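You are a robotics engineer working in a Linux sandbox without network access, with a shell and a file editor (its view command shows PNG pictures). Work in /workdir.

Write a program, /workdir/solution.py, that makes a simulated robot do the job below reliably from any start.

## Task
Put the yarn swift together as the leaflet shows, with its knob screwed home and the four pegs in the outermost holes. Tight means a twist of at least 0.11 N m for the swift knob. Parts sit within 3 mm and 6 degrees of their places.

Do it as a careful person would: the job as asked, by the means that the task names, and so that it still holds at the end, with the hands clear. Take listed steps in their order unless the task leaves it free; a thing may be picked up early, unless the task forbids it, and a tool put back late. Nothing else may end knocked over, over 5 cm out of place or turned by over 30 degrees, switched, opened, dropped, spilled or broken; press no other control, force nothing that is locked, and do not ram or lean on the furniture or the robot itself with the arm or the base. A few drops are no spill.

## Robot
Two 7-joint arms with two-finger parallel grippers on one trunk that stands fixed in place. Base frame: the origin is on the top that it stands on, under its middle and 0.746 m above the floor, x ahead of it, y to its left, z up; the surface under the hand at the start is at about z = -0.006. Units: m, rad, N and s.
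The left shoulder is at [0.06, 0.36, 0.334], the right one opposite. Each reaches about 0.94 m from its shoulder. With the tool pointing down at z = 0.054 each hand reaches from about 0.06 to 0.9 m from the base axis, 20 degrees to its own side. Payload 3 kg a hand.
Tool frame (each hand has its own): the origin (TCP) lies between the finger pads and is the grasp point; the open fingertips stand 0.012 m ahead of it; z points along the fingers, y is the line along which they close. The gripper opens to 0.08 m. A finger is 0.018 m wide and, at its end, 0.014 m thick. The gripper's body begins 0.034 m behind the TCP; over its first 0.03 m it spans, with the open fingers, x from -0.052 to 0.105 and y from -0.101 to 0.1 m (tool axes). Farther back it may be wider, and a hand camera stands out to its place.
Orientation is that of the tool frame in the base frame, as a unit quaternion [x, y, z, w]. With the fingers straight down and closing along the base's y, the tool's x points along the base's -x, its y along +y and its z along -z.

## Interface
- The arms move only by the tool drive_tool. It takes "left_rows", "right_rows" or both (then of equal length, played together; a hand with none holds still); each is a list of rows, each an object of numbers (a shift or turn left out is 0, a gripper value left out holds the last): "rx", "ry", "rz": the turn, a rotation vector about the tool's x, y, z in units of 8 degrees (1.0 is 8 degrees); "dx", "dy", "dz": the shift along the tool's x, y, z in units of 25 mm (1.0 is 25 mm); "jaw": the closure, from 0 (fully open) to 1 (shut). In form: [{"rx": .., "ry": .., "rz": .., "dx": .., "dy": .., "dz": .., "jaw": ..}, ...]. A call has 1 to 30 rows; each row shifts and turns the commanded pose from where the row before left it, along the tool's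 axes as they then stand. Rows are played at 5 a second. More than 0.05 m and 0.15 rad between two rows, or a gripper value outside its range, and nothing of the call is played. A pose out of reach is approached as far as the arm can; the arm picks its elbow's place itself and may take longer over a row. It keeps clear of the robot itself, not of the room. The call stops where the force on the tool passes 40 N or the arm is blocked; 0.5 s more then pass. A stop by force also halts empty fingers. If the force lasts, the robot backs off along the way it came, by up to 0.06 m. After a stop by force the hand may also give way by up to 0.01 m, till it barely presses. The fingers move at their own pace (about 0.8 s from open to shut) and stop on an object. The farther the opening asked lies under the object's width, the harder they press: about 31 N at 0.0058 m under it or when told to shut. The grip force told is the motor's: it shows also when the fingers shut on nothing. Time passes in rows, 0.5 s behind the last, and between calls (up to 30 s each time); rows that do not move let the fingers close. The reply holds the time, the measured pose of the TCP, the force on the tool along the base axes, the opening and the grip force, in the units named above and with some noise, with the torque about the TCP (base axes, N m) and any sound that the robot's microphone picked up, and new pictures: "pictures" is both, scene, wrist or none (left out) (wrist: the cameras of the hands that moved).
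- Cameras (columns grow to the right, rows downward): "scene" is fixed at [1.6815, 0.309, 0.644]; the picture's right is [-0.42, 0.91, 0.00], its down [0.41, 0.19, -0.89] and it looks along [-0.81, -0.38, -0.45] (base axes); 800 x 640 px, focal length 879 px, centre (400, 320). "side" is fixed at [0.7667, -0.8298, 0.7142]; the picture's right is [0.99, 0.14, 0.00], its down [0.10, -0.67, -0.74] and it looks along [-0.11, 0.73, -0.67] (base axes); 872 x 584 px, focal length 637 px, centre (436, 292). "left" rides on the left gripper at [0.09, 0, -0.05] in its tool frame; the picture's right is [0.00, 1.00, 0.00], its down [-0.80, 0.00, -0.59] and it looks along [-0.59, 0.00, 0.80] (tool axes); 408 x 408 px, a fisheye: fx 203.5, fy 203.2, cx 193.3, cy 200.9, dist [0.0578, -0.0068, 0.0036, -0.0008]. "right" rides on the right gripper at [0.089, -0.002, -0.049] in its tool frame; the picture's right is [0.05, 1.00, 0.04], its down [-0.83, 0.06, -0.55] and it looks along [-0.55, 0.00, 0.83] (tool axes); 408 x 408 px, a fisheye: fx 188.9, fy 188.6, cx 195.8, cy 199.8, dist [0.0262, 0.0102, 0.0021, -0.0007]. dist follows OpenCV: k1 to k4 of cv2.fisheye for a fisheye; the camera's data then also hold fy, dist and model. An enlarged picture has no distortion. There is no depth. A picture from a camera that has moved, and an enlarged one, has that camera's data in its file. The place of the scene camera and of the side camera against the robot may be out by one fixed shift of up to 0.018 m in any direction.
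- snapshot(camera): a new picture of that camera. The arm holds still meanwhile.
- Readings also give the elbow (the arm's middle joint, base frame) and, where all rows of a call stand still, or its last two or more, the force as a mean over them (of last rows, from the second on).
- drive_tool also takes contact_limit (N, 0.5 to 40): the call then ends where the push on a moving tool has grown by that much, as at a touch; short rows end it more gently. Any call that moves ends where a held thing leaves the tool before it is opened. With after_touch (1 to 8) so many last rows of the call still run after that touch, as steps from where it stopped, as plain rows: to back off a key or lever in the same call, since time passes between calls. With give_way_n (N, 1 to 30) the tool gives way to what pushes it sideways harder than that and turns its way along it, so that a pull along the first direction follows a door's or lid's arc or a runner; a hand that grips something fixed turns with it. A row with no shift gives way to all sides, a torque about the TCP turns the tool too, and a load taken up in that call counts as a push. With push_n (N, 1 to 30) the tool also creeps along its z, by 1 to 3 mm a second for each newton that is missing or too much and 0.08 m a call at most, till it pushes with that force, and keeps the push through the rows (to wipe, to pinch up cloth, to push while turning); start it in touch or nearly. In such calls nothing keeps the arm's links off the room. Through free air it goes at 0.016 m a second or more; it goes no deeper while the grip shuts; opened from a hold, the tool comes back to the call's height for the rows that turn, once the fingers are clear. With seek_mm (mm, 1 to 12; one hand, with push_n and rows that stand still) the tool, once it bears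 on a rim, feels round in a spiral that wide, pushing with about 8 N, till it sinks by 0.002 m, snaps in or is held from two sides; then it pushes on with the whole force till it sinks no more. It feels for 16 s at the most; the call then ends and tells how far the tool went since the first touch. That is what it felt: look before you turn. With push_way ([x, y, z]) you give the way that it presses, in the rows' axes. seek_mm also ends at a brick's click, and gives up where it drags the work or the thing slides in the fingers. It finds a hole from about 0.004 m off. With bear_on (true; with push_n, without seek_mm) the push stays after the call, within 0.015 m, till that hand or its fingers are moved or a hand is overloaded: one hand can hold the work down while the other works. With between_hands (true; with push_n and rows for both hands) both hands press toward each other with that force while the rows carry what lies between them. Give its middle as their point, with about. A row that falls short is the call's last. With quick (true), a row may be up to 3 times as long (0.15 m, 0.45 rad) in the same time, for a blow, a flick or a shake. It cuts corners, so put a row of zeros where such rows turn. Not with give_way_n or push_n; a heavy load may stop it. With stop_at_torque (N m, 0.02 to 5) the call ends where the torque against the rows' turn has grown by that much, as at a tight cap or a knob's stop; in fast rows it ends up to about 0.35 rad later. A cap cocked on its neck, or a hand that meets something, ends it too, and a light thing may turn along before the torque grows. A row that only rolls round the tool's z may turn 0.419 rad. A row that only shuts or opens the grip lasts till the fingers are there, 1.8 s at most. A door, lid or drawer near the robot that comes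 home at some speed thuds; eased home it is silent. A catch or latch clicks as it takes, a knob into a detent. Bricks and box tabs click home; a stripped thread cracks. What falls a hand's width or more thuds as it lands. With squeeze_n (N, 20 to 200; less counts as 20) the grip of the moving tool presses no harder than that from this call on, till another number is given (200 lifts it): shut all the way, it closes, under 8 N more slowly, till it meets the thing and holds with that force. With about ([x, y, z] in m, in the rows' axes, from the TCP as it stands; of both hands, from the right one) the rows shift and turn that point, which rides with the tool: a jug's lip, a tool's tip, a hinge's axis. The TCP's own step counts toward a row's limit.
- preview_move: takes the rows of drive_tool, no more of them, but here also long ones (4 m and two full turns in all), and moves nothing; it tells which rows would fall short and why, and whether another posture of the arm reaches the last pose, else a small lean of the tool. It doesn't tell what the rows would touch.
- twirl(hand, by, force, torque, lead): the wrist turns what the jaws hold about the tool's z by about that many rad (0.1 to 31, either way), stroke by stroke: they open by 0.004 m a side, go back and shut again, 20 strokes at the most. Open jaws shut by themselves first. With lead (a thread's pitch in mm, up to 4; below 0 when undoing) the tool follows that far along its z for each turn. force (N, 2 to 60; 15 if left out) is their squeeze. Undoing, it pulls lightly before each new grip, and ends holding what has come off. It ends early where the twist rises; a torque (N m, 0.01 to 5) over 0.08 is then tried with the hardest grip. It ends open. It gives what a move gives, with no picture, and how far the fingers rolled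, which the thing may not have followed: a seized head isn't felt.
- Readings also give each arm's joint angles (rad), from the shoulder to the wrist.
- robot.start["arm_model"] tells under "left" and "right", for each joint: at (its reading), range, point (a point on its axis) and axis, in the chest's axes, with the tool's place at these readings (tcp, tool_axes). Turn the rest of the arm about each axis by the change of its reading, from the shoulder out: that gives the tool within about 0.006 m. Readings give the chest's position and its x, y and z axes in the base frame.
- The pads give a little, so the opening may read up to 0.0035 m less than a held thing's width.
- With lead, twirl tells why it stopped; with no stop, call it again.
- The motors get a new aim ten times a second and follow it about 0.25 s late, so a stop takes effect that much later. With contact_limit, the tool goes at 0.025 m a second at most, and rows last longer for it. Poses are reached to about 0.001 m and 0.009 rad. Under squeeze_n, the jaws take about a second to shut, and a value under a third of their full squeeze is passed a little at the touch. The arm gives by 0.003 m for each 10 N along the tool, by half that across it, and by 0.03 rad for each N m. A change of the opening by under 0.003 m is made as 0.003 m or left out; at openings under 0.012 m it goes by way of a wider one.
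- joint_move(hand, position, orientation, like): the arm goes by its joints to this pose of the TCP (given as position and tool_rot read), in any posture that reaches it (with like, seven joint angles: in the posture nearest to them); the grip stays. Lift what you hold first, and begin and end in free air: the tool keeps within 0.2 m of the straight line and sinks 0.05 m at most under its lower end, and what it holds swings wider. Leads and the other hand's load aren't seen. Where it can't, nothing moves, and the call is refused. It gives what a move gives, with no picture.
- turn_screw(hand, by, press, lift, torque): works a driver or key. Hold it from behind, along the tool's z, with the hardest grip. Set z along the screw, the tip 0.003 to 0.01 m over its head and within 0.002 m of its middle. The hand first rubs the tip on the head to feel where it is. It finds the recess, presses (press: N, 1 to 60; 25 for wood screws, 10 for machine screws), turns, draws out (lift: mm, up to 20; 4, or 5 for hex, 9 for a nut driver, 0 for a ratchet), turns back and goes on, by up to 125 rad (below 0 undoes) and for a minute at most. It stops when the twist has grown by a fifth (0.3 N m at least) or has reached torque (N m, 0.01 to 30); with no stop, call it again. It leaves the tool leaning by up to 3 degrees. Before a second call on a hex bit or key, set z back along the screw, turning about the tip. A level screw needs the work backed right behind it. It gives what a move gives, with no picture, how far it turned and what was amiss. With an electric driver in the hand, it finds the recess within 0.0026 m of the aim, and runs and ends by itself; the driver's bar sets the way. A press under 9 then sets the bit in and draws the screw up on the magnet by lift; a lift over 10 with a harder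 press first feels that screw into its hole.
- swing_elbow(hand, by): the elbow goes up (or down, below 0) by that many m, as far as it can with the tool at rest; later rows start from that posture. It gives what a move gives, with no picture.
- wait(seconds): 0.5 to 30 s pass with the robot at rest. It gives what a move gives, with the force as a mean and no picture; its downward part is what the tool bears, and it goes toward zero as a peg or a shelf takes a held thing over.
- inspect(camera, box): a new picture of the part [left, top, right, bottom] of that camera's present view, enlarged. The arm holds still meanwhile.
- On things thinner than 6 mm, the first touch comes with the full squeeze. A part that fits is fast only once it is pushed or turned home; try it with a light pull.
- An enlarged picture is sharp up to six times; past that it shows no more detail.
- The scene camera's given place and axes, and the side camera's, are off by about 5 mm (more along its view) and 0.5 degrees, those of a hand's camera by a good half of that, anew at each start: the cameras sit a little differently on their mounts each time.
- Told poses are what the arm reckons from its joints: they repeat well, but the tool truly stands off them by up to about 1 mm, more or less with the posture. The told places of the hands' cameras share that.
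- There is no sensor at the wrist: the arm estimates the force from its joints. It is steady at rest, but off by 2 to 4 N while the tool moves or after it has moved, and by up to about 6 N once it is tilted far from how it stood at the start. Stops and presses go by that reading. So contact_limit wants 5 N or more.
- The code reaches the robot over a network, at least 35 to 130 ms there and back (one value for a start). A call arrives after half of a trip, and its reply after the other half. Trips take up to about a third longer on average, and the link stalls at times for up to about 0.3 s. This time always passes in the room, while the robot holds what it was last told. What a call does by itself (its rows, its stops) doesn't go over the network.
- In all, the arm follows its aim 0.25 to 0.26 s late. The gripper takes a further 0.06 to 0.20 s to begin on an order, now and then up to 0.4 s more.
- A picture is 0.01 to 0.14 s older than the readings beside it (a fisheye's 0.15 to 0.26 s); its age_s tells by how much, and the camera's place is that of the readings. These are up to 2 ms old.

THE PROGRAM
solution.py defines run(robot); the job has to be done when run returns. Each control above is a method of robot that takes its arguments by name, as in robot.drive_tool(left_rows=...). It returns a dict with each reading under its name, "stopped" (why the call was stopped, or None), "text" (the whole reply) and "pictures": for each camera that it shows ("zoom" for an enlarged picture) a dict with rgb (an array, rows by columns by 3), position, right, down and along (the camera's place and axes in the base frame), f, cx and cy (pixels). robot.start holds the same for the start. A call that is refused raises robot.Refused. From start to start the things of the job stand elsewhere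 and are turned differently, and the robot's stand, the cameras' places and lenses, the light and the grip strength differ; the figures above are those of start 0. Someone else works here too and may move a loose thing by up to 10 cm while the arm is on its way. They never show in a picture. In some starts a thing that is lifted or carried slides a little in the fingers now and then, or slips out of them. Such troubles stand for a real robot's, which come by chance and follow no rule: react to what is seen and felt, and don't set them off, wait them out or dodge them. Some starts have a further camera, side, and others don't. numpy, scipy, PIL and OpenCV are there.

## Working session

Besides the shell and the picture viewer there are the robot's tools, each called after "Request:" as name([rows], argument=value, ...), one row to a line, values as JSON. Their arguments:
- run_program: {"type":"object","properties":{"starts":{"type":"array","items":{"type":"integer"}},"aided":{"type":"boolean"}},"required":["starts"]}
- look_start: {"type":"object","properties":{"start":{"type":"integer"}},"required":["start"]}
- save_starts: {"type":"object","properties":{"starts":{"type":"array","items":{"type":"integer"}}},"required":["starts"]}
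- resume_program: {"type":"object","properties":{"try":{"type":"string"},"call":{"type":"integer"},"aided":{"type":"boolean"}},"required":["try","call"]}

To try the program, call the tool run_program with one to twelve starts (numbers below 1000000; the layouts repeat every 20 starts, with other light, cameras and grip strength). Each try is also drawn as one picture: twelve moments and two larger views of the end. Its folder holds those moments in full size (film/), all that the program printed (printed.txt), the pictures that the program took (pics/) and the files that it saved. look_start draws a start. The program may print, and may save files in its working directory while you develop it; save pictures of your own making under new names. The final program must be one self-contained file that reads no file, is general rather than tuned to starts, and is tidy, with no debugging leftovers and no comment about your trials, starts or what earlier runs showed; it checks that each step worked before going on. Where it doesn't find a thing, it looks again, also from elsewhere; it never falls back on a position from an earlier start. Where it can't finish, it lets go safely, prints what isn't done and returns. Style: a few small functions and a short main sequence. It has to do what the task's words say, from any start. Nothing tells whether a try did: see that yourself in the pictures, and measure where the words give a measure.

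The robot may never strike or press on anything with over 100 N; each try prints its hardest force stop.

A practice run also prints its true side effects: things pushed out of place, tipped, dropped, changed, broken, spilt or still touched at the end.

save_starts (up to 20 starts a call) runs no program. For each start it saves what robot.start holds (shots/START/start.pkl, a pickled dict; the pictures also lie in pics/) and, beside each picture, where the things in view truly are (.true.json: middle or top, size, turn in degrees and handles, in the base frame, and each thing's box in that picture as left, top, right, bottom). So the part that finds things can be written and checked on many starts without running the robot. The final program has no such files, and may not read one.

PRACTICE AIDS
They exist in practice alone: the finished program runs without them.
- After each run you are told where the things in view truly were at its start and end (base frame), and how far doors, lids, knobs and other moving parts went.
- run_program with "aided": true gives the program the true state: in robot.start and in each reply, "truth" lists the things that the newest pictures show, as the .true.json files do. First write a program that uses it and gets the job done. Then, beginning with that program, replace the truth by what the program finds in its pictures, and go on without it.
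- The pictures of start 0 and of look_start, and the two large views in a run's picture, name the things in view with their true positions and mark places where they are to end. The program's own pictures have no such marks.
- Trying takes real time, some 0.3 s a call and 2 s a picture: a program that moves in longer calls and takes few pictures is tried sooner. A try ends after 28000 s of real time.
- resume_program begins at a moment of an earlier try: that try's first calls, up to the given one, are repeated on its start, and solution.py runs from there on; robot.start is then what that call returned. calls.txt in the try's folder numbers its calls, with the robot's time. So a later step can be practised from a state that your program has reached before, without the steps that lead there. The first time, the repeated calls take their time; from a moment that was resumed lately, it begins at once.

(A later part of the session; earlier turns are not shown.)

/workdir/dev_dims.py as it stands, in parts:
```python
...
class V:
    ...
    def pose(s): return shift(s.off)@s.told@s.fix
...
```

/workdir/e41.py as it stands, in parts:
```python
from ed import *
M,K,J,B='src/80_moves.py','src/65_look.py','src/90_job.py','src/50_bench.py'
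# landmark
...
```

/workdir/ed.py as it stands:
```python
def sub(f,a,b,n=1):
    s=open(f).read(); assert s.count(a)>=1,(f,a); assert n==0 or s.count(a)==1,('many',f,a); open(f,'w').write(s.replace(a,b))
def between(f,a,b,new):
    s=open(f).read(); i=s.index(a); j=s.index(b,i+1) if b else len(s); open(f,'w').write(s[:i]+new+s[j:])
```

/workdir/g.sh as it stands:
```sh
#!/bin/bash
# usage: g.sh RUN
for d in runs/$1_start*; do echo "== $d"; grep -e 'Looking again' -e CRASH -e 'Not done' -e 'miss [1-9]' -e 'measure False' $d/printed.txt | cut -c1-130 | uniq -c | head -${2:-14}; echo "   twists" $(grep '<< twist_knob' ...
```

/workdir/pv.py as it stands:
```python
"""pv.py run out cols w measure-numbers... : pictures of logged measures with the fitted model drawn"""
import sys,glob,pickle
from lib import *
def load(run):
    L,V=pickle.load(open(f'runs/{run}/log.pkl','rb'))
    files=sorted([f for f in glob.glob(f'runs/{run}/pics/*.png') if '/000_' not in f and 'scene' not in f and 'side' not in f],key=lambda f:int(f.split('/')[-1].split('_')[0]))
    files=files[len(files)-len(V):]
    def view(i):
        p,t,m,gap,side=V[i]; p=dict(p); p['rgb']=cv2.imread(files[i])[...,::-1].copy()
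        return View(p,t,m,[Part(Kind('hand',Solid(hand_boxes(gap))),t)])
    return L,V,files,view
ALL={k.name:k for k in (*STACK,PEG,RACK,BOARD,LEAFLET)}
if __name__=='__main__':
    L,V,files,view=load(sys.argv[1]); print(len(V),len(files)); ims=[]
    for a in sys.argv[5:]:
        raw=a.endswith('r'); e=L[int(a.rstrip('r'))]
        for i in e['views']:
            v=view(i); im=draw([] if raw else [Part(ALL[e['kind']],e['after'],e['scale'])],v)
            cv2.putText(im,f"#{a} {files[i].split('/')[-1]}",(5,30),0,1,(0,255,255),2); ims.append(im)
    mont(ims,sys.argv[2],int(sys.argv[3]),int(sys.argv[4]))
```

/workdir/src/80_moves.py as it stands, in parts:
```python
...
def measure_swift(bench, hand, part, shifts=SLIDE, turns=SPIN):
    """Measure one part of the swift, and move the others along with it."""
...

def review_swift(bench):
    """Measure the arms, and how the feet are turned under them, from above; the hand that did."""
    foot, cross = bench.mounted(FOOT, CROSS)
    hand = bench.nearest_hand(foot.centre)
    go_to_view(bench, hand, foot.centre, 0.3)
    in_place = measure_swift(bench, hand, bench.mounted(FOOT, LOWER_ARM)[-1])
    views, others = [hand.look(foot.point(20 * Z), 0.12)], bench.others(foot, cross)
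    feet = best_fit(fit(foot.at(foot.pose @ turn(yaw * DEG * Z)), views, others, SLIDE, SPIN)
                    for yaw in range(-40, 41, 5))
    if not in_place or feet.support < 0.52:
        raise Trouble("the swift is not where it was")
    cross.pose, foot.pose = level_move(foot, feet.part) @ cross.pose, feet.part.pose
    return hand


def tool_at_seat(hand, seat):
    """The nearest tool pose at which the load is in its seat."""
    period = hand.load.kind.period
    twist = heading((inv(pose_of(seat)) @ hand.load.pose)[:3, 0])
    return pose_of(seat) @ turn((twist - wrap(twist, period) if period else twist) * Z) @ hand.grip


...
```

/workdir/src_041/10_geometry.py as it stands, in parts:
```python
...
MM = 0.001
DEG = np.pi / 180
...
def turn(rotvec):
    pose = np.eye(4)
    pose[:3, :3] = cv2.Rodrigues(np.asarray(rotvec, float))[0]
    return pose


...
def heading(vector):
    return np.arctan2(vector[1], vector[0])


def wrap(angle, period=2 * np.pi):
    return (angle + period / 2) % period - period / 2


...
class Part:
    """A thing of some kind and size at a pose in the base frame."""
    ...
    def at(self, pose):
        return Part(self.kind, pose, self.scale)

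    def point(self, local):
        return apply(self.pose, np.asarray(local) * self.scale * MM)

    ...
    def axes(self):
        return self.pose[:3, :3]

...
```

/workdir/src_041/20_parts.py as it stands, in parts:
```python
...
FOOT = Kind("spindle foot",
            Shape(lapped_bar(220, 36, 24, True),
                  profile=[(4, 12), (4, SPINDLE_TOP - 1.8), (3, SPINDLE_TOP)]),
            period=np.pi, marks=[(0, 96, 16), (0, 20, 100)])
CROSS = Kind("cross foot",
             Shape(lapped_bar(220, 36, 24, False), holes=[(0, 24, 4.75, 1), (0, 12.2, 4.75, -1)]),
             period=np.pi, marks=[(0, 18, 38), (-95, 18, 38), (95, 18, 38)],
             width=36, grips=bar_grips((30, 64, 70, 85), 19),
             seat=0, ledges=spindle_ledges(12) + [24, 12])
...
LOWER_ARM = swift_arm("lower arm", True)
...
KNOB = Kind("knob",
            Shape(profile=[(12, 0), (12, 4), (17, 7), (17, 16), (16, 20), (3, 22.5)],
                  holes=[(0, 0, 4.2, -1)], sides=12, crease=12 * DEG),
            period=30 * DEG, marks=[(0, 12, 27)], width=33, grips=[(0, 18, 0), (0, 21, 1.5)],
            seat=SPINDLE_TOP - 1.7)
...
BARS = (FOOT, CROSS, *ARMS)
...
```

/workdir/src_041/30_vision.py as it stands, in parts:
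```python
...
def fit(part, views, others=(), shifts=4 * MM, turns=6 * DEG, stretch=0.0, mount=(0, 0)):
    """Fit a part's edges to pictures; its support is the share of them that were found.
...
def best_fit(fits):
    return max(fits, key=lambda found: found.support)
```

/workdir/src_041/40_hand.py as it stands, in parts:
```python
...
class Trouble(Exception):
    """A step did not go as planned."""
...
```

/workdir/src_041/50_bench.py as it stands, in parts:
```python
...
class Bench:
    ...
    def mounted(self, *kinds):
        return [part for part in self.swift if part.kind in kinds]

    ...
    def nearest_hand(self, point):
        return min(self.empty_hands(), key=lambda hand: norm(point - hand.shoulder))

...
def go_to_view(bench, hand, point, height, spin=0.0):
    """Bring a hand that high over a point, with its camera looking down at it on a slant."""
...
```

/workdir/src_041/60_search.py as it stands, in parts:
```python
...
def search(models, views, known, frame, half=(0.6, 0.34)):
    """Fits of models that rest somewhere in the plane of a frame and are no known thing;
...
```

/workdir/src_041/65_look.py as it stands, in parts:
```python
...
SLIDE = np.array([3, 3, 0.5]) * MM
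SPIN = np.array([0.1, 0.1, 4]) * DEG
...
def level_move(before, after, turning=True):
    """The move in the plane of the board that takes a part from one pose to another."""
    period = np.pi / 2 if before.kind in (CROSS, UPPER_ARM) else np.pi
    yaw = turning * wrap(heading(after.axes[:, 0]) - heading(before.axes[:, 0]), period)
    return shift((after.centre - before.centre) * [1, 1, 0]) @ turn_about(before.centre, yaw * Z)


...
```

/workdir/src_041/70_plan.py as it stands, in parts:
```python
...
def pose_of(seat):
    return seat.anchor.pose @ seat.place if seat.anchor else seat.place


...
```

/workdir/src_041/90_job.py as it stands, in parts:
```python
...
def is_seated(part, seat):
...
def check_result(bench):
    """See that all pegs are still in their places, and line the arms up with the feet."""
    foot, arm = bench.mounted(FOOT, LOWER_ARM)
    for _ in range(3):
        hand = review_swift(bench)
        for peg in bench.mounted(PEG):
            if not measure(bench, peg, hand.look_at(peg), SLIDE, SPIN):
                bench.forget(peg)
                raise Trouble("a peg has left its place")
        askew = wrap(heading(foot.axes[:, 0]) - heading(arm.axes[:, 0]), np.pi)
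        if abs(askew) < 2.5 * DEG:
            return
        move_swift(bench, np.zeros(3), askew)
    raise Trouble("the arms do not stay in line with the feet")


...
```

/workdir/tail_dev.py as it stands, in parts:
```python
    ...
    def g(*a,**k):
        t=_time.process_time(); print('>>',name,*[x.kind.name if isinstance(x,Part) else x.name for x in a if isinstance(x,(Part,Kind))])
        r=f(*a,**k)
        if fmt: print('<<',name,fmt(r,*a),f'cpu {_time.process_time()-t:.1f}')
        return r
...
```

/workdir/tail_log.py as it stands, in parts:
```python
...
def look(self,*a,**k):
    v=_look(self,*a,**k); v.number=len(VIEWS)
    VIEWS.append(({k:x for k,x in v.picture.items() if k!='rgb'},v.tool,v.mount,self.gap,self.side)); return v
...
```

```bash
cd /workdir && cp -r src src_042 && cat > h.sh <<'E'
./g.sh $1 | cut -c1-150 | awk '/ledge/{printf " L%s/%s",$3,$5; next}{print ""; printf "%s",$0}'; echo; grep -c 'The swift is assembled' runs/$1_start*/printed.txt | cut -d: -f2 | tr '\n' ' '
E
chmod +x h.sh; ./h.sh 042; echo; f=runs/042_start418/printed.txt; n=$(grep -n '>> screw_home' $f | head -1 | cut -d: -f1); sed -n "$n,+75p" $f | grep 'twirl\|measure\|<< twist' | cut -c1-160
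```

```text
== runs/042_start401
      2 Looking again, as the upper arm had to be drawn nearer. L12/1 L16/1 L9/1 L9/2
   twists 0.12 0.17 0.18 0.12 0.39
== runs/042_start403 L12/1 L12/2
      1 Looking again, as the upper arm slipped out of the fingers.
      1 Looking again, as a move was stopped: stopped (left hand): the held thing left the tool; the commanded pose is now the measured on
   twists 0.1 0.13 0.15 0.17 0.4
== runs/042_start404 L75/1 L12/1
      1 Looking again, as the swift is not where it was.
   twists 0.11 0.25 0.14 0.23 0.45
== runs/042_start405 L16/1 L16/2 L16/3
   twists 0.05 0.18 0.18 0.19 0.21 0.15 0.15 0.44
== runs/042_start407
      1 Looking again, as a move was stopped: stopped (right hand): the held thing left the tool; the commanded pose is now the measured o
      1   #60 measure False 0.53 knob [616.7 -85.1 100.1] tilt [ 0.1 -0.6] yaw 56.6 d [ 1.44 -0.85 -2.56] r [ 0.47 -0.05  3.95]
      1 Looking again, as the knob did not stay where it was put.
   twists 0.11 0.12 0.17 0.06 -0.07 0.16 0.27 0.31 0.59
== runs/042_start409
   twists 0.16 0.17 0.26 0.19 0.43
== runs/042_start411
      1 Looking again, as the fingers met something beside the lower arm. L15/1
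   twists 0.13 0.18 0.15 0.29 0.31
== runs/042_start413
      1 Looking again, as there is no clear way for the right hand. L9/1
   twists 0.12 0.11 0.14 0.19 0.3 0.27
== runs/042_start414
      1 Looking again, as the spacer slipped out of the fingers.
   twists -0.11 0.12 0.2 0.17 0.16 0.43
== runs/042_start417
      1   #6 measure False 0.60 knob [ 460.7 -163.2   40.6] tilt [ 0.5 -2.6] yaw 19.0 d [ 0.36 -0.74 -1.58] r [2.63 0.49 2.84]
      1 Looking again, as the cross foot slipped out of the fingers.
      1 Looking again, as the lower arm slipped out of the fingers.
      1 Looking again, as a move was stopped: stopped (left hand): the held thing left the tool; the commanded pose is now the measured on
   twists 0.11 0.08 0.14 0.18 0.18 0.4
== runs/042_start418
      1   #1 measure False 0.07 spacer [ 665.3 -274.1    4.9] tilt [-3.7  0.8] yaw 45.3 d [-2.16  0.63  1.14] r [-0.82 -3.72 -0.  ]
      1 Looking again, as the spacer is not where it was.
      1   #63 measure False 0.48 upper arm [ 609.2 -149.8   64.4] tilt [-0.  -0.1] yaw 130.4 d [-5.12 12.75 -0.17] r [ 0.04  0.01 -5.14]
      1   #70 measure False 0.14 upper arm [ 618.8 -149.    64.9] tilt [ 1.  -1.2] yaw 130.8 d [ 4.42 13.59  0.3 ] r [ 1.06  1.13 -4.75]
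      1 Looking again, as the swift has turned with its knob.
      1 Looking again, as the swift is not where it was.
   twists 0.13 0.13 0.18 0.25 0.48
== runs/042_start419
   twists 0.11 0.09 0.15 0.18 0.15 0.34
1 1 1 1 1 1 1 1 1 1 1 1 
  #65 measure True 0.91 knob [ 617.6 -159.1   96.6] tilt [-0.  -0.2] yaw -115.5 d [ 0.33  0.06 -0.22] r [ 0.02 -0.08 -0.19]
  t622.8 twirl False rolled None strokes None None
  #66 measure True 0.91 knob [ 617.7 -159.7   95.2] tilt [-0.1 -0.1] yaw -118.2 d [ 0.09 -0.59 -1.4 ] r [-0.04 -0.04 -2.71]
  t686.4 twirl False rolled None strokes None None
  #67 measure True 0.90 knob [ 617.4 -159.3   93.1] tilt [-0.1 -0.1] yaw -122.7 d [-0.29  0.38 -2.1 ] r [-0.06  0.01 -4.51]
  t749.4 twirl False rolled None strokes None None
  #68 measure True 0.90 knob [ 617.4 -159.5   91.3] tilt [-0.  -0.1] yaw -126.2 d [ 0.02 -0.17 -1.82] r [ 0.    0.02 -3.45]
  t772.3 twirl True rolled None strokes None None
  #69 measure True 0.88 knob [ 617.6 -159.1   90.5] tilt [ 0. -0.] yaw -116.4 d [ 0.21  0.33 -0.8 ] r [-0.02  0.05  9.78]
<< twist_knob 0.13 cpu 0.0
<< twist_knob 0.13 cpu 0.0
<< twist_knob 0.18 cpu 0.0
<< twist_knob 0.25 cpu 0.0
<< twist_knob 0.48 cpu 0.0
  #70 measure False 0.14 upper arm [ 618.8 -149.    64.9] tilt [ 1.  -1.2] yaw 130.8 d [ 4.42 13.59  0.3 ] r [ 1.06  1.13 -4.75]
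  #71 measure True 0.88 peg [693.4  26.5   3.6] tilt [0.5 0.2] yaw 45.3 d [ 0.49  0.41 -0.26] r [-0.17  0.48  0.  ]
```

```bash
cd /workdir && python - <<'E'
import glob,re,collections,numpy as np
S=collections.defaultdict(list)
for f in sorted(glob.glob('runs/04[012]_start*/printed.txt')):
    per=collections.defaultdict(list)
    for l in open(f):
        m=re.match(r'\s+#(\d+) measure (\w+) ([\d.]+) ([a-z ]+) \[',l)
        if m: per[m[4]].append(float(m[3])); S[m[4]].append(float(m[3]))
    k=sorted(per['knob']); p=sorted(per['peg'])
    if k[0]<0.72 or (p and p[0]<0.7): print(f.split('/')[1],'knob',k[:5],'peg',p[:3])
for k,v in S.items():
    v=np.array(sorted(v)); print(k,len(v),v[(v>0.3)&(v<0.72)].round(2).tolist())
E
f=runs/042_start418/printed.txt; n=$(grep -n '#60 measure' $f | cut -d: -f1); sed -n "$n,+14p" $f | cut -c1-170; for s in 418 404; do f=runs/042_start$s/printed.txt; grep -B4 'swift is not where' $f | cut -c1-170; done; grep -B8 'no clear way' runs/042_start413/printed.txt | cut -c1-170
```

```text
040_start213 knob [0.68, 0.74, 0.82, 0.84, 0.84] peg [0.78, 0.79, 0.84]
041_start306 knob [0.02, 0.81, 0.81, 0.86, 0.87] peg [0.81, 0.85, 0.85]
041_start315 knob [0.71, 0.82, 0.83, 0.85, 0.87] peg [0.77, 0.82, 0.85]
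042_start404 knob [0.74, 0.76, 0.78, 0.81, 0.82] peg [0.67, 0.8, 0.82]
042_start407 knob [0.53, 0.76, 0.78, 0.82, 0.87] peg [0.77, 0.83, 0.86]
042_start417 knob [0.6, 0.81, 0.83, 0.84, 0.87] peg [0.72, 0.76, 0.77]
upper arm 645 [0.48, 0.71]
knob 473 [0.53, 0.6, 0.68, 0.71]
cross foot 399 []
spindle foot 309 [0.43, 0.51, 0.53, 0.54, 0.58, 0.66, 0.67, 0.69, 0.69, 0.69, 0.7, 0.71, 0.71]
spacer 270 [0.71]
lower arm 594 [0.49]
ring 287 [0.71]
peg 832 [0.67]
  #60 measure True 0.77 knob [ 612.8 -162.1  133.6] tilt [ 0.2 -0.1] yaw -104.4 d [ 0.03 -0.11  0.2 ] r [ 0.12  0.12 -0.06]
  #61 measure True 0.83 spindle foot [ 613.5 -162.     3.3] tilt [ 0.1 -0. ] yaw -134.7 d [0.78 0.12 0.27] r [-0.01 -0.   -0.06]
  t516.8 drive right True [ 614. -162.  135.] d [-0.13 -0.28  0.44] r [-0.07  0.19  0.21] F [-0.1 -0.3 -0.1] gap 30.4  
  ledge 0 miss 0
  t518.1 drive right True [ 614. -162.  118.] d [0.07 0.52 0.54] r [-0.07  0.19  0.21] F [-0.2 -0.6  0.8] gap 30.4  
  t520.3 drive right True [ 614. -162.  115.] d [0.27 0.02 0.54] r [-0.05  0.35  0.21] F [-0.9 -0.8  0.4] gap 30.4  
  #62 measure True 0.75 knob [ 613.6 -161.9   98.2] tilt [0.1 0. ] yaw -104.2 d [-0.01  0.    0.02] r [-0.05 -0.2   0.32]
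  t558.3 twirl False rolled None strokes None None
  t559.3 gap 59.9 -> 59.8 grip 0.0 F [-0.5 -0.1 -0.8] 
  t560.8 drive right True [ 617. -158.  183.] d [-0.5 -0.5 -0.3] r [-0. -0. -0.] F [-1.1 -0.3 -1.9] gap 59.8  
  #63 measure False 0.48 upper arm [ 609.2 -149.8   64.4] tilt [-0.  -0.1] yaw 130.4 d [-5.12 12.75 -0.17] r [ 0.04  0.01 -5.14]
  #64 measure True 0.88 knob [ 617.3 -159.2   96.8] tilt [ 0.1 -0.1] yaw -115.3 d [ 3.66  2.76 -1.45] r [  0.13  -0.03 -11.16]
<< transfer True knob [ 617.3 -159.2   96.8] tilt [ 0.1 -0.1] yaw -115.3 off [-4.6  0.6 -1.5] cpu 1.6
>> screw_home
>> approach knob
  t1069.5 jump left [370. 540. 380.] yaw -0 lean 0 gap 25.2 dq 0.00
  t1071.8 jump right [ 570. -175.  352.] yaw 20 lean 0 gap 25.2 dq 0.04
  t1073.0 gap 80.0 -> 79.8 grip 0.1 F [-1.4 -1.3  0.2] 
  #99 measure True 0.94 lower arm [ 617.7 -158.2   63. ] tilt [ 0. -0.] yaw -154.3 d [-0.08  0.08  0.02] r [-0.    0.    0.21]
Looking again, as the swift is not where it was.
  t1072.1 jump left [370. 540. 380.] yaw -0 lean 0 gap 25.4 dq 0.00
  t1074.6 jump right [586. -90. 347.] yaw 27 lean 0 gap 25.4 dq 0.00
  t1076.0 gap 80.0 -> 80.0 grip 0.1 F [-0.5 -1.1  0.2] 
  #97 measure True 0.92 lower arm [631.8 -66.8  59. ] tilt [ 0.1 -0. ] yaw -123.7 d [ 0.82  0.99 -0.61] r [ 0.05  0.01 -0.06]
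Looking again, as the swift is not where it was.
  #0 measure True 0.98 upper arm [830.7  84.8   0.3] tilt [0.1 0. ] yaw -123.5 d [-0.68  0.65 -0.  ] r [-0.01  0.06  0.12]
<< approach right 3.6 [67. -0. 15.] pitch 15 cpu 0.7
  t133.4 gap 41.6 -> 42.0 grip 0.0 F [-0.6 -2.7 -0.6] 
  t134.3 drive right True [794.  29.  65.] d [0.17 0.45 0.58] r [ 0.01 -0.14 -0.17] F [-2.7 -3.  -0.6] gap 42.0  
  t137.1 drive right True [794.  29.  15.] d [0.17 0.65 0.58] r [-0.04 -0.04 -0.16] F [-0.4 -1.8 -0.1] gap 42.0  
  #1 measure True 0.94 upper arm [831.   84.9   0.6] tilt [0.1 0. ] yaw -123.5 d [0.26 0.14 0.29] r [-0.    0.05  0.  ]
  t140.1 gap 0.0 -> 28.1 grip 30.1 F [ 0.2 -1.9 -0.5] 
  t142.6 drive right True [794.  29. 125.] d [-0.63  0.25 -0.44] r [-0.09  0.09 -0.13] F [-1.7 -2.  -2.3] gap 28.1  
Looking again, as there is no clear way for the right hand.
```

```bash
cd /workdir && cat > t23.py <<'E'
from pv import *
import re
for d in sorted(glob.glob('runs/04[12]_start*')):
    run=d.split('/')[1]; L,V,files,view=load(run)
    t=open(d+'/printed.txt').read(); n=int(re.search(r'#(\d+) measure',t[t.index('>> check_result'):])[1])
    e=L[n]; v=view(max(e['views'])+1)
    P=[Part(ALL[k],p,s) for k,p,s in e['others']]+[Part(ALL[e['kind']],e['after'],e['scale'])]
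    foot,cross=[next(p for p in P if p.kind is k) for k in (FOOT,CROSS)]; others=[p for p in P if p not in (foot,cross)]
    out=[]
    for bar in (foot,cross):
        f=best_fit(fit(bar.at(bar.pose@turn(y*DEG*Z)),[v],others,SLIDE,SPIN) for y in range(-40,41,5))
        out.append(f"{f.support:.2f} yaw {wrap(heading(f.part.axes[:,0])-heading(e['after'][:3,0]),np.pi/2)/DEG:5.1f} off {norm((f.part.centre-e['after'][:3,3])[:2])/MM:4.1f}")
    print(run,*out,sep='  |  ')
E
python t23.py
```

```text
041_start207  |  0.76 yaw   0.2 off  1.5  |  0.90 yaw   1.8 off  0.8
041_start209  |  0.88 yaw  -0.1 off  9.1  |  0.87 yaw   1.2 off  0.7
041_start211  |  0.62 yaw   0.7 off  0.8  |  0.91 yaw   1.1 off  0.8
041_start300  |  0.88 yaw -21.8 off  0.2  |  0.81 yaw -20.4 off  0.4
041_start302  |  0.67 yaw  -0.2 off  0.7  |  0.86 yaw   0.9 off  0.4
041_start306  |  0.70 yaw  -0.0 off  0.1  |  0.79 yaw   1.0 off  0.9
041_start308  |  0.77 yaw   1.4 off  1.4  |  0.90 yaw   2.1 off  0.4
041_start310  |  0.72 yaw  -0.1 off  2.2  |  0.91 yaw   0.8 off  0.2
041_start312  |  0.68 yaw   0.6 off  2.7  |  0.83 yaw   0.9 off  0.8
041_start315  |  0.77 yaw  -0.4 off  1.3  |  0.87 yaw   0.6 off  1.0
041_start316  |  0.67 yaw   0.0 off  1.0  |  0.90 yaw   0.9 off  0.2
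041_start319  |  0.77 yaw  -0.6 off  0.9  |  0.87 yaw   0.8 off  0.3
042_start401  |  0.77 yaw   0.5 off  0.4  |  0.75 yaw   1.0 off  1.0
042_start403  |  0.69 yaw   1.6 off  0.2  |  0.87 yaw   2.5 off  0.2
042_start404  |  0.52 yaw   1.2 off  1.6  |  0.84 yaw   2.1 off  1.1
042_start405  |  0.63 yaw   0.3 off  2.6  |  0.89 yaw   1.6 off  0.8
042_start407  |  0.67 yaw  -0.6 off  2.3  |  0.85 yaw   0.8 off  0.6
042_start409  |  0.76 yaw  -0.2 off  2.0  |  0.90 yaw   1.2 off  0.8
042_start411  |  0.61 yaw   1.7 off  2.4  |  0.89 yaw   3.0 off  0.8
042_start413  |  0.59 yaw   0.8 off  1.3  |  0.89 yaw   1.8 off  0.8
042_start414  |  0.72 yaw   0.0 off  1.4  |  0.90 yaw   1.3 off  0.7
042_start417  |  0.71 yaw   0.3 off  1.3  |  0.92 yaw   1.6 off  0.2
042_start418  |  0.58 yaw   0.2 off  2.8  |  0.93 yaw   1.7 off  0.0
042_start419  |  0.64 yaw   1.5 off  1.6  |  0.92 yaw   2.9 off  0.3
```

```bash
cd /workdir && python - <<'E'
from ed import *
M='src/80_moves.py'
between(M,'def review_swift','def tool_at_seat','''def review_swift(bench):
    """Measure the arms, and how the feet are turned under them, from above; the hand that did."""
    feet = bench.mounted(FOOT, CROSS)
    hand = bench.nearest_hand(feet[0].centre)
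    go_to_view(bench, hand, feet[0].centre, 0.3)
    in_place = measure_swift(bench, hand, bench.mounted(FOOT, LOWER_ARM)[-1])
    views, others = [hand.look(feet[0].point(20 * Z), 0.12)], bench.others(*feet)
    found = best_fit(fit(foot.at(foot.pose @ turn(yaw * DEG * Z)), views, others, SLIDE, SPIN)
                     for foot in feet for yaw in range(-40, 41, 5))
    if not in_place or found.support < 0.55:
        raise Trouble("the swift is not where it was")
    change = level_move(bench.mounted(found.part.kind)[0], found.part)
    for foot in feet:
        foot.pose = change @ foot.pose
    return hand


''')
sub('src/90_job.py','abs(askew) < 2.5 * DEG','abs(askew) < 3 * DEG')
E
python build.py tail_log.py tail_dev.py; for s in 403 407 414 417; do f=runs/042_start$s/printed.txt; echo == $s; grep 'Looking\|<< find_\|<< transfer\|spot_aside' $f | grep -v 'None\|>>' | cut -c1-110 | head -16; done
```

```text
2024 lines
== 403
<< find_leaflet 0.86 leaflet [315.2   4.   -8.2] tilt [-25.7  12.7] yaw 64.1 cpu 1.9
<< find_workplace spindle foot [ 515.7 -131.5   -0.5] tilt [-0.2  0.2] yaw -120.7 0.982 cpu 7.6
<< spot_aside [663. 105.  -2.] cpu 0.6
<< transfer True knob [663.9 104.9  -1.3] tilt [-0.1 -0. ] yaw -120.4 off [ 0.4 -0.4  1.2] cpu 1.1
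<< transfer True cross foot [ 517.  -132.5   -2.2] tilt [-0.   0.1] yaw -30.7 off [-0.1  0.5  0.1] cpu 3.7
<< transfer True spacer [ 517.3 -132.7   21.4] tilt [0.2 0.1] yaw -135.6 off [-0.5  0.1  0.1] cpu 3.0
<< transfer True lower arm [ 517.2 -132.9   61.1] tilt [-0.   0.1] yaw 59.3 off [-0.5  2.3  0.2] cpu 2.1
Looking again, as the upper arm slipped out of the fingers.
Looking again, as a move was stopped: stopped (left hand): the held thing left the tool; the commanded pose is
<< transfer True upper arm [ 517.6 -132.1   61. ] tilt [0.1 0.2] yaw -30.5 off [-0.1 -0.2  0.2] cpu 2.6
<< transfer True ring [ 517.3 -132.7   78.8] tilt [0.2 0. ] yaw -165.7 off [-0.1  1.9  0.3] cpu 2.2
<< transfer True knob [ 513.7 -134.2   92.4] tilt [-0.2  0.1] yaw 172.8 off [-0.3  1.7 -3.6] cpu 1.6
<< transfer True peg [ 434.5 -258.6   61.8] tilt [-0.5 -0.1] yaw 57.6 off [-0.1 -0.2 -1. ] cpu 2.5
<< transfer True peg [ 636.1 -213.6   61.8] tilt [ 0.  -0.4] yaw 42.6 off [-0.2  1.3 -0.6] cpu 2.4
<< transfer True peg [389.9 -51.9  61.4] tilt [0.5 0.2] yaw 71.6 off [-0.5  0.3 -0.9] cpu 2.4
<< transfer True peg [594.1 -11.   62.2] tilt [ 0.2 -0.2] yaw 71.5 off [ 0.9  0.4 -0.5] cpu 2.6
== 407
<< find_leaflet 0.93 leaflet [380.1   7.5  -6.9] tilt [-23.7  15.8] yaw 55.4 cpu 2.1
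<< find_workplace spindle foot [615.  -84.2   2.2] tilt [-0.1  0.1] yaw -126.8 1.000 cpu 8.0
<< spot_aside [ 453. -264.    2.] cpu 1.1
<< transfer True knob [ 453.3 -263.8    3.3] tilt [0. 0.] yaw 172.9 off [0.  0.2 0.8] cpu 1.1
<< transfer True cross foot [615.4 -85.4   2.8] tilt [0.1 0.1] yaw -37.0 off [-0.1 -0.3  0.2] cpu 2.8
Looking again, as a move was stopped: stopped (right hand): the held thing left the tool; the commanded pose i
<< transfer True spacer [616.1 -85.1  26.2] tilt [ 0.1 -0.7] yaw -126.9 off [-0.5 -0.5 -0.3] cpu 2.9
<< transfer True lower arm [615.9 -84.9  67.2] tilt [0.  0.1] yaw -127.0 off [-0.5 -0.   0.4] cpu 2.1
<< transfer True upper arm [616.1 -84.7  66.8] tilt [-0.3 -0.2] yaw -37.0 off [0.5 0.3 0.2] cpu 2.1
<< transfer True ring [616.1 -84.8  84.7] tilt [-0.   0.1] yaw 112.9 off [-0.4 -0.4 -0. ] cpu 2.0
Looking again, as the knob did not stay where it was put.
<< find_on_swift knob [616.8 -85.7  99.9] tilt [-0.2  0.2] yaw -137.4 cpu 0.3
<< transfer True peg [ 512.6 -192.7   68.4] tilt [-0.  0.] yaw 30.5 off [ 0.2  0.2 -0.3] cpu 2.6
<< transfer True peg [ 724.5 -189.6   68.1] tilt [ 0.1 -0.5] yaw 105.5 off [-0.4  0.2 -0.1] cpu 2.5
<< transfer True peg [509.6  19.2  68.7] tilt [ 0.6 -0.9] yaw 16.5 off [-0.3  0.1  0.4] cpu 2.3
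<< transfer True peg [722.5  20.7  68.3] tilt [-0.2 -0.1] yaw 45.6 off [-0.   0.2 -0.2] cpu 2.3
== 414
<< find_leaflet 0.96 leaflet [400.8  -8.8  -8.6] tilt [-22.1  18.2] yaw 50.8 cpu 2.0
<< find_workplace spindle foot [623.1 -96.   -1.6] tilt [-0.2  0.1] yaw 53.2 0.928 cpu 7.5
<< spot_aside [ 593. -374.   -3.] cpu 0.6
<< transfer True lower arm [ 592.9 -374.1   -2. ] tilt [0.  0.1] yaw 53.0 off [-0.3 -0.1  0.5] cpu 1.2
<< spot_aside [ 572. -308.   -3.] cpu 0.7
<< transfer True upper arm [ 572.4 -308.5   -2.1] tilt [-0.  0.] yaw -126.8 off [-0.2 -0.2  0.5] cpu 1.3
<< spot_aside [ 486. -143.   -3.] cpu 1.2
<< transfer True knob [ 486.5 -143.6   -1.9] tilt [ 0.2 -0.2] yaw -7.3 off [ 0.1 -0.6  0.7] cpu 1.1
<< transfer True cross foot [624.2 -94.5  -2.2] tilt [ 0.2 -0.1] yaw 143.1 off [-0.3  0.   0.3] cpu 4.0
Looking again, as the spacer slipped out of the fingers.
<< transfer True spacer [623.5 -95.6  19.4] tilt [-0.  0.] yaw 98.2 off [-0.7  0.1 -0.5] cpu 3.7
<< transfer True lower arm [623.6 -95.1  57.6] tilt [0.1 0. ] yaw 52.8 off [-0.1  0.   0.6] cpu 2.1
<< spot_aside [ 481. -290.   -3.] cpu 1.3
<< transfer True ring [ 481.5 -290.3   -1.9] tilt [-0.1 -0.1] yaw 98.3 off [ 0.4 -0.2  0.7] cpu 1.0
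<< transfer True upper arm [624.6 -94.   57. ] tilt [-0.3 -0.3] yaw -37.1 off [ 0.3 -0.3 -0.2] cpu 2.3
<< transfer True ring [623.2 -95.2  74.2] tilt [-0.1 -0.1] yaw -51.6 off [-0.5  1.3  0.4] cpu 2.3
== 417
<< find_leaflet 0.82 leaflet [398.7  15.   -7.8] tilt [-18.3  22. ] yaw 39.8 cpu 1.6
<< find_workplace spindle foot [ 613.3 -120.     5.5] tilt [-0.2  0.2] yaw 45.9 0.933 cpu 6.8
<< find_fallen knob [ 770.4 -228.6    8.3] tilt [ 40.7 -23.9] yaw 60.9 cpu 12.0
<< spot_aside [ 649. -289.    7.] cpu 0.7
<< transfer True upper arm [ 648.6 -289.7    6.8] tilt [ 0.1 -0.1] yaw -134.2 off [-0.6  0.3  0.1] cpu 1.4
<< spot_aside [ 460. -162.    7.] cpu 6.7
<< transfer True knob [ 459.8 -162.9    7.2] tilt [-0.2 -0.1] yaw 22.0 off [ 0.2 -0.7  0.6] cpu 1.8
Looking again, as the cross foot slipped out of the fingers.
<< transfer True cross foot [ 613.9 -120.5    6.8] tilt [-0.  -0.2] yaw -44.2 off [-0.4  0.3  0.2] cpu 3.1
<< transfer True spacer [ 613.3 -119.9   29.2] tilt [-0.  0.] yaw -14.3 off [0.3 0.7 0.3] cpu 2.7
Looking again, as the lower arm slipped out of the fingers.
<< transfer True lower arm [ 612.9 -119.9   66.4] tilt [0.1 0. ] yaw -134.2 off [-0.   0.4  0.3] cpu 2.2
<< transfer True upper arm [ 613.7 -119.9   66.5] tilt [-0.3 -0.2] yaw -44.2 off [0.2 0.6 0.2] cpu 2.4
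Looking again, as a move was stopped: stopped (left hand): the held thing left the tool; the commanded pose is
<< transfer True ring [ 612.7 -120.3   83.6] tilt [-0.4  0.1] yaw 1.3 off [-0.4  0.   0.5] cpu 1.7
<< transfer True knob [ 613.4 -119.9   99.6] tilt [ 0.  -0.1] yaw -24.5 off [ 0.5 -0.  -0.4] cpu 1.6
```

```bash
cd /workdir && cat > offs.py <<'E'
import glob,re,collections,numpy as np,sys
for r in sys.argv[1:]:
  S=collections.defaultdict(list)
  for f in sorted(glob.glob(f'runs/{r}_start*/printed.txt')):
    last={}
    for i,l in enumerate(open(f)):
        m=re.match(r'<< transfer True ([a-z ]+) \[.*off \[(.*)\]',l)
        if m: last[m[1] if m[1]!='peg' else f'peg{i}']=np.array(m[2].split(),float)
    for k,v in last.items(): S[re.sub(r'\d','',k)].append(v)
  for k,v in S.items():
    v=np.array(v); print(r,k,np.sort(np.hypot(v[:,0],v[:,1]))[::-1][:6].round(1),'z',v[:,2].min(),v[:,2].max())
E
python offs.py 040 '04[12]'; f=runs/042_start403/printed.txt; n=$(grep -n '<< transfer True cross' $f | cut -d: -f1);  m=$(grep -n '<< transfer True ring' $f | cut -d: -f1); sed -n "$((n-2)),${m}p" $f | grep 'measure\|<< transfer' | grep -v 'measure.*\(spacer\|ring\)' | cut -c1-130
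```

```text
040 knob [6.9 2.4 1.2 1.1 0.9 0.5] z -2.6 0.4
040 cross foot [0.6 0.6 0.5 0.4 0.4 0.4] z -0.4 0.3
040 spacer [0.7 0.6 0.5 0.4 0.4 0.4] z -0.6 0.4
040 lower arm [0.7 0.7 0.6 0.6 0.6 0.4] z -0.1 0.7
040 upper arm [0.7 0.5 0.5 0.5 0.4 0.4] z -0.3 0.2
040 ring [0.6 0.6 0.6 0.6 0.6 0.6] z -0.1 0.8
040 peg [1.  1.  0.9 0.8 0.8 0.8] z -1.4 0.2
04[12] knob [4.6 1.8 1.8 1.7 1.6 1.6] z -3.6 0.8
04[12] cross foot [0.7 0.7 0.6 0.6 0.5 0.5] z -0.5 0.3
04[12] spacer [1.2 1.1 1.  0.9 0.8 0.8] z -1.0 0.6
04[12] lower arm [2.4 1.6 1.5 1.1 1.1 1.1] z -0.5 1.0
04[12] upper arm [0.8 0.7 0.7 0.7 0.6 0.6] z -0.3 0.4
04[12] ring [1.9 1.8 1.4 1.3 1.3 1.1] z -0.2 0.7
04[12] peg [1.4 1.3 1.  1.  0.9 0.9] z -1.4 0.5
  #17 measure True 0.85 spindle foot [ 516.8 -133.    -2.3] tilt [-0.1  0.1] yaw -120.7 d [ 0.56 -0.22 -0.46] r [-0.01 -0.02 -0.16
  #18 measure True 0.95 cross foot [ 517.  -132.5   -2.2] tilt [-0.   0.1] yaw -30.7 d [ 0.11  0.09 -0.53] r [ 0.03 -0.1   0.08]
<< transfer True cross foot [ 517.  -132.5   -2.2] tilt [-0.   0.1] yaw -30.7 off [-0.1  0.5  0.1] cpu 3.7
  #22 measure True 0.92 spindle foot [ 517.2 -132.6   -2.3] tilt [-0.1  0.1] yaw -120.8 d [ 0.44  0.39 -0.01] r [ 0.    0.   -0.08
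  #26 measure True 0.92 cross foot [ 517.2 -132.7   -2.2] tilt [-0.   0.1] yaw -30.8 d [-0.19 -0.52  0.02] r [-0.   -0.   -0.02]
<< transfer True spacer [ 517.3 -132.7   21.4] tilt [0.2 0.1] yaw -135.6 off [-0.5  0.1  0.1] cpu 3.0
  #28 measure True 0.97 lower arm [ 505.3 -389.5   -2.1] tilt [-0.   0.1] yaw 68.0 d [-0.1   0.49  0.19] r [-0.11 -0.   -0.03]
  #29 measure True 0.95 lower arm [ 505.3 -389.3   -2. ] tilt [-0.1 -0.1] yaw 68.0 d [-0.02  0.18  0.33] r [ 0.07 -0.08  0.01]
  #30 measure True 0.93 lower arm [ 469.6 -104.9  133. ] tilt [-0.   0.3] yaw 59.0 d [-0.02 -0.12  0.16] r [-0.19  0.1  -0.19]
  #31 measure True 0.84 spindle foot [ 516.9 -132.7   -2.3] tilt [-0.1  0.1] yaw -120.8 d [-0.14  0.41  0.03] r [-0.    0.01  0.07
  #32 measure True 0.94 lower arm [ 517.4 -132.8   93.7] tilt [-0.1  0.3] yaw 59.4 d [-0.19 -0.2  -0.07] r [-0.09  0.09 -0.08]
  #33 measure True 0.92 lower arm [ 518.  -132.5   82.4] tilt [-0.   0.4] yaw 59.4 d [-0.06  0.02 -0.07] r [-0.11  0.12 -0.06]
  #34 measure True 0.94 lower arm [ 517.2 -132.8   61.3] tilt [-0.1  0.2] yaw 59.3 d [-0.28 -0.16  0.01] r [-0.05  0.12 -0.09]
  #35 measure True 0.90 cross foot [ 515.2 -131.8   -1.9] tilt [0.  0.1] yaw -30.8 d [-1.88  0.48  0.31] r [ 0.01  0.   -0.02]
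  #36 measure True 0.96 lower arm [ 517.2 -132.9   61.1] tilt [-0.   0.1] yaw 59.3 d [-0.07 -0.11 -0.18] r [ 0.06  0.07 -0.01]
<< transfer True lower arm [ 517.2 -132.9   61.1] tilt [-0.   0.1] yaw 59.3 off [-0.5  2.3  0.2] cpu 2.1
  #37 measure True 0.97 upper arm [726.1 -23.6  -2.3] tilt [-0.4  0.2] yaw 64.6 d [-1.5   0.26 -0.03] r [-0.13 -0.46  0.05]
  #38 measure True 0.96 upper arm [726.3 -23.4  -1.7] tilt [-0.5  0.3] yaw 64.6 d [0.35 0.19 0.6 ] r [-0.28 -0.55 -0.01]
  t396.7 drive left False [747.  21. 123.] d [ -0.08   0.47 -39.7 ] r [-0.    0.01  0.01] F [ 1.1  0.1 -0.2] gap 0.0 stopped in ro
  #39 measure True 0.96 upper arm [726.8 -20.9  -2.2] tilt [-0.2  0.1] yaw 64.4 d [-1.16  1.    0.07] r [ 0.01 -0.26  0.07]
  #40 measure True 0.95 upper arm [726.5 -21.   -2. ] tilt [-0.2  0. ] yaw 64.3 d [-0.26 -0.24  0.23] r [-0.04 -0.14 -0.03]
Looking again, as a move was stopped: stopped (left hand): the held thing left the tool; the commanded pose is now the measured on
  #41 measure True 0.97 upper arm [725.9 -15.   -1.9] tilt [-0.   0.1] yaw 66.2 d [-0.99 -0.01  0.36] r [-0.02 -0.06  0.01]
  #42 measure True 0.95 upper arm [725.8 -14.8  -1.5] tilt [-0.1  0. ] yaw 66.2 d [-0.15  0.1   0.64] r [-0.04 -0.06 -0.01]
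  #43 measure True 0.93 upper arm [ 488.9 -180.2  124.4] tilt [-0.2  0.1] yaw -30.5 d [-0.13  0.34  0.54] r [ 0.2  -0.04 -0.13]
  #44 measure True 0.94 lower arm [ 517.6 -132.2   60.7] tilt [-0.   0.1] yaw 59.3 d [ 0.42  0.63 -0.4 ] r [ 0.03 -0.02 -0.01]
  #45 measure True 0.93 upper arm [ 517.1 -132.3   83.9] tilt [-0.2  0.1] yaw -30.5 d [-0.17 -0.08 -0.43] r [-0.01 -0.02 -0.07]
  #46 measure True 0.91 upper arm [ 517.3 -132.3   72.6] tilt [-0.6 -0.4] yaw -30.5 d [-0.03 -0.01 -0.12] r [ 0.63 -0.42 -0.09]
  #47 measure True 0.91 upper arm [ 517.3 -132.7   64.9] tilt [0.6 1.4] yaw -30.5 d [-0.06 -0.49 -0.39] r [-1.53  0.82 -0.05]
  #48 measure True 0.92 upper arm [ 517.9 -132.2   61.4] tilt [0.1 0.2] yaw -30.4 d [-0.03 -0.1  -0.22] r [-0.16  0.09  0.02]
  #49 measure True 0.90 lower arm [ 517.4 -132.2   60.8] tilt [-0.   0.1] yaw 59.5 d [-0.19  0.08  0.13] r [ 0.01 -0.01  0.28]
  #50 measure True 0.94 upper arm [ 517.6 -132.1   61. ] tilt [0.1 0.2] yaw -30.5 d [-0.29  0.13 -0.35] r [-0.05 -0.02 -0.03]
<< transfer True upper arm [ 517.6 -132.1   61. ] tilt [0.1 0.2] yaw -30.5 off [-0.1 -0.2  0.2] cpu 2.6
  #54 measure True 0.88 spindle foot [ 516.9 -132.5   -2.4] tilt [-0.1  0.1] yaw -120.8 d [ 1.7  -0.95 -0.1 ] r [-0.01  0.01 -0.03
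  #58 measure True 0.88 upper arm [ 518.1 -132.6   60.8] tilt [0.1 0.2] yaw -30.4 d [-1.22  0.49 -0.25] r [-0.01 -0.    0.07]
<< transfer True ring [ 517.3 -132.7   78.8] tilt [0.2 0. ] yaw -165.7 off [-0.1  1.9  0.3] cpu 2.2
```

```bash
cd /workdir && python - <<'E'
from ed import *
J='src/90_job.py'
between(J,'def is_seated','def get_at','''def is_seated(part, seat):
    """Whether a part is level and right down in its seat; the spindle or a hole centres it."""
    error = inv(pose_of(seat)) @ part.pose
    if norm(error[:2, 3]) > 10 * MM:
        return False
    if part.kind is KNOB:
        return abs(error[2, 3]) < 12 * MM
    twist = wrap(heading(error[:3, 0]), np.pi) if part.kind in BARS else 0
    level = error[2, 2] > np.cos(4 * DEG)
    return level and -3 * MM < error[2, 3] < 2.3 * MM and abs(twist) < 4 * DEG


''')
E
python build.py tail_log.py tail_dev.py; awk 'length>100' src/*.py
```

```text
2027 lines
```

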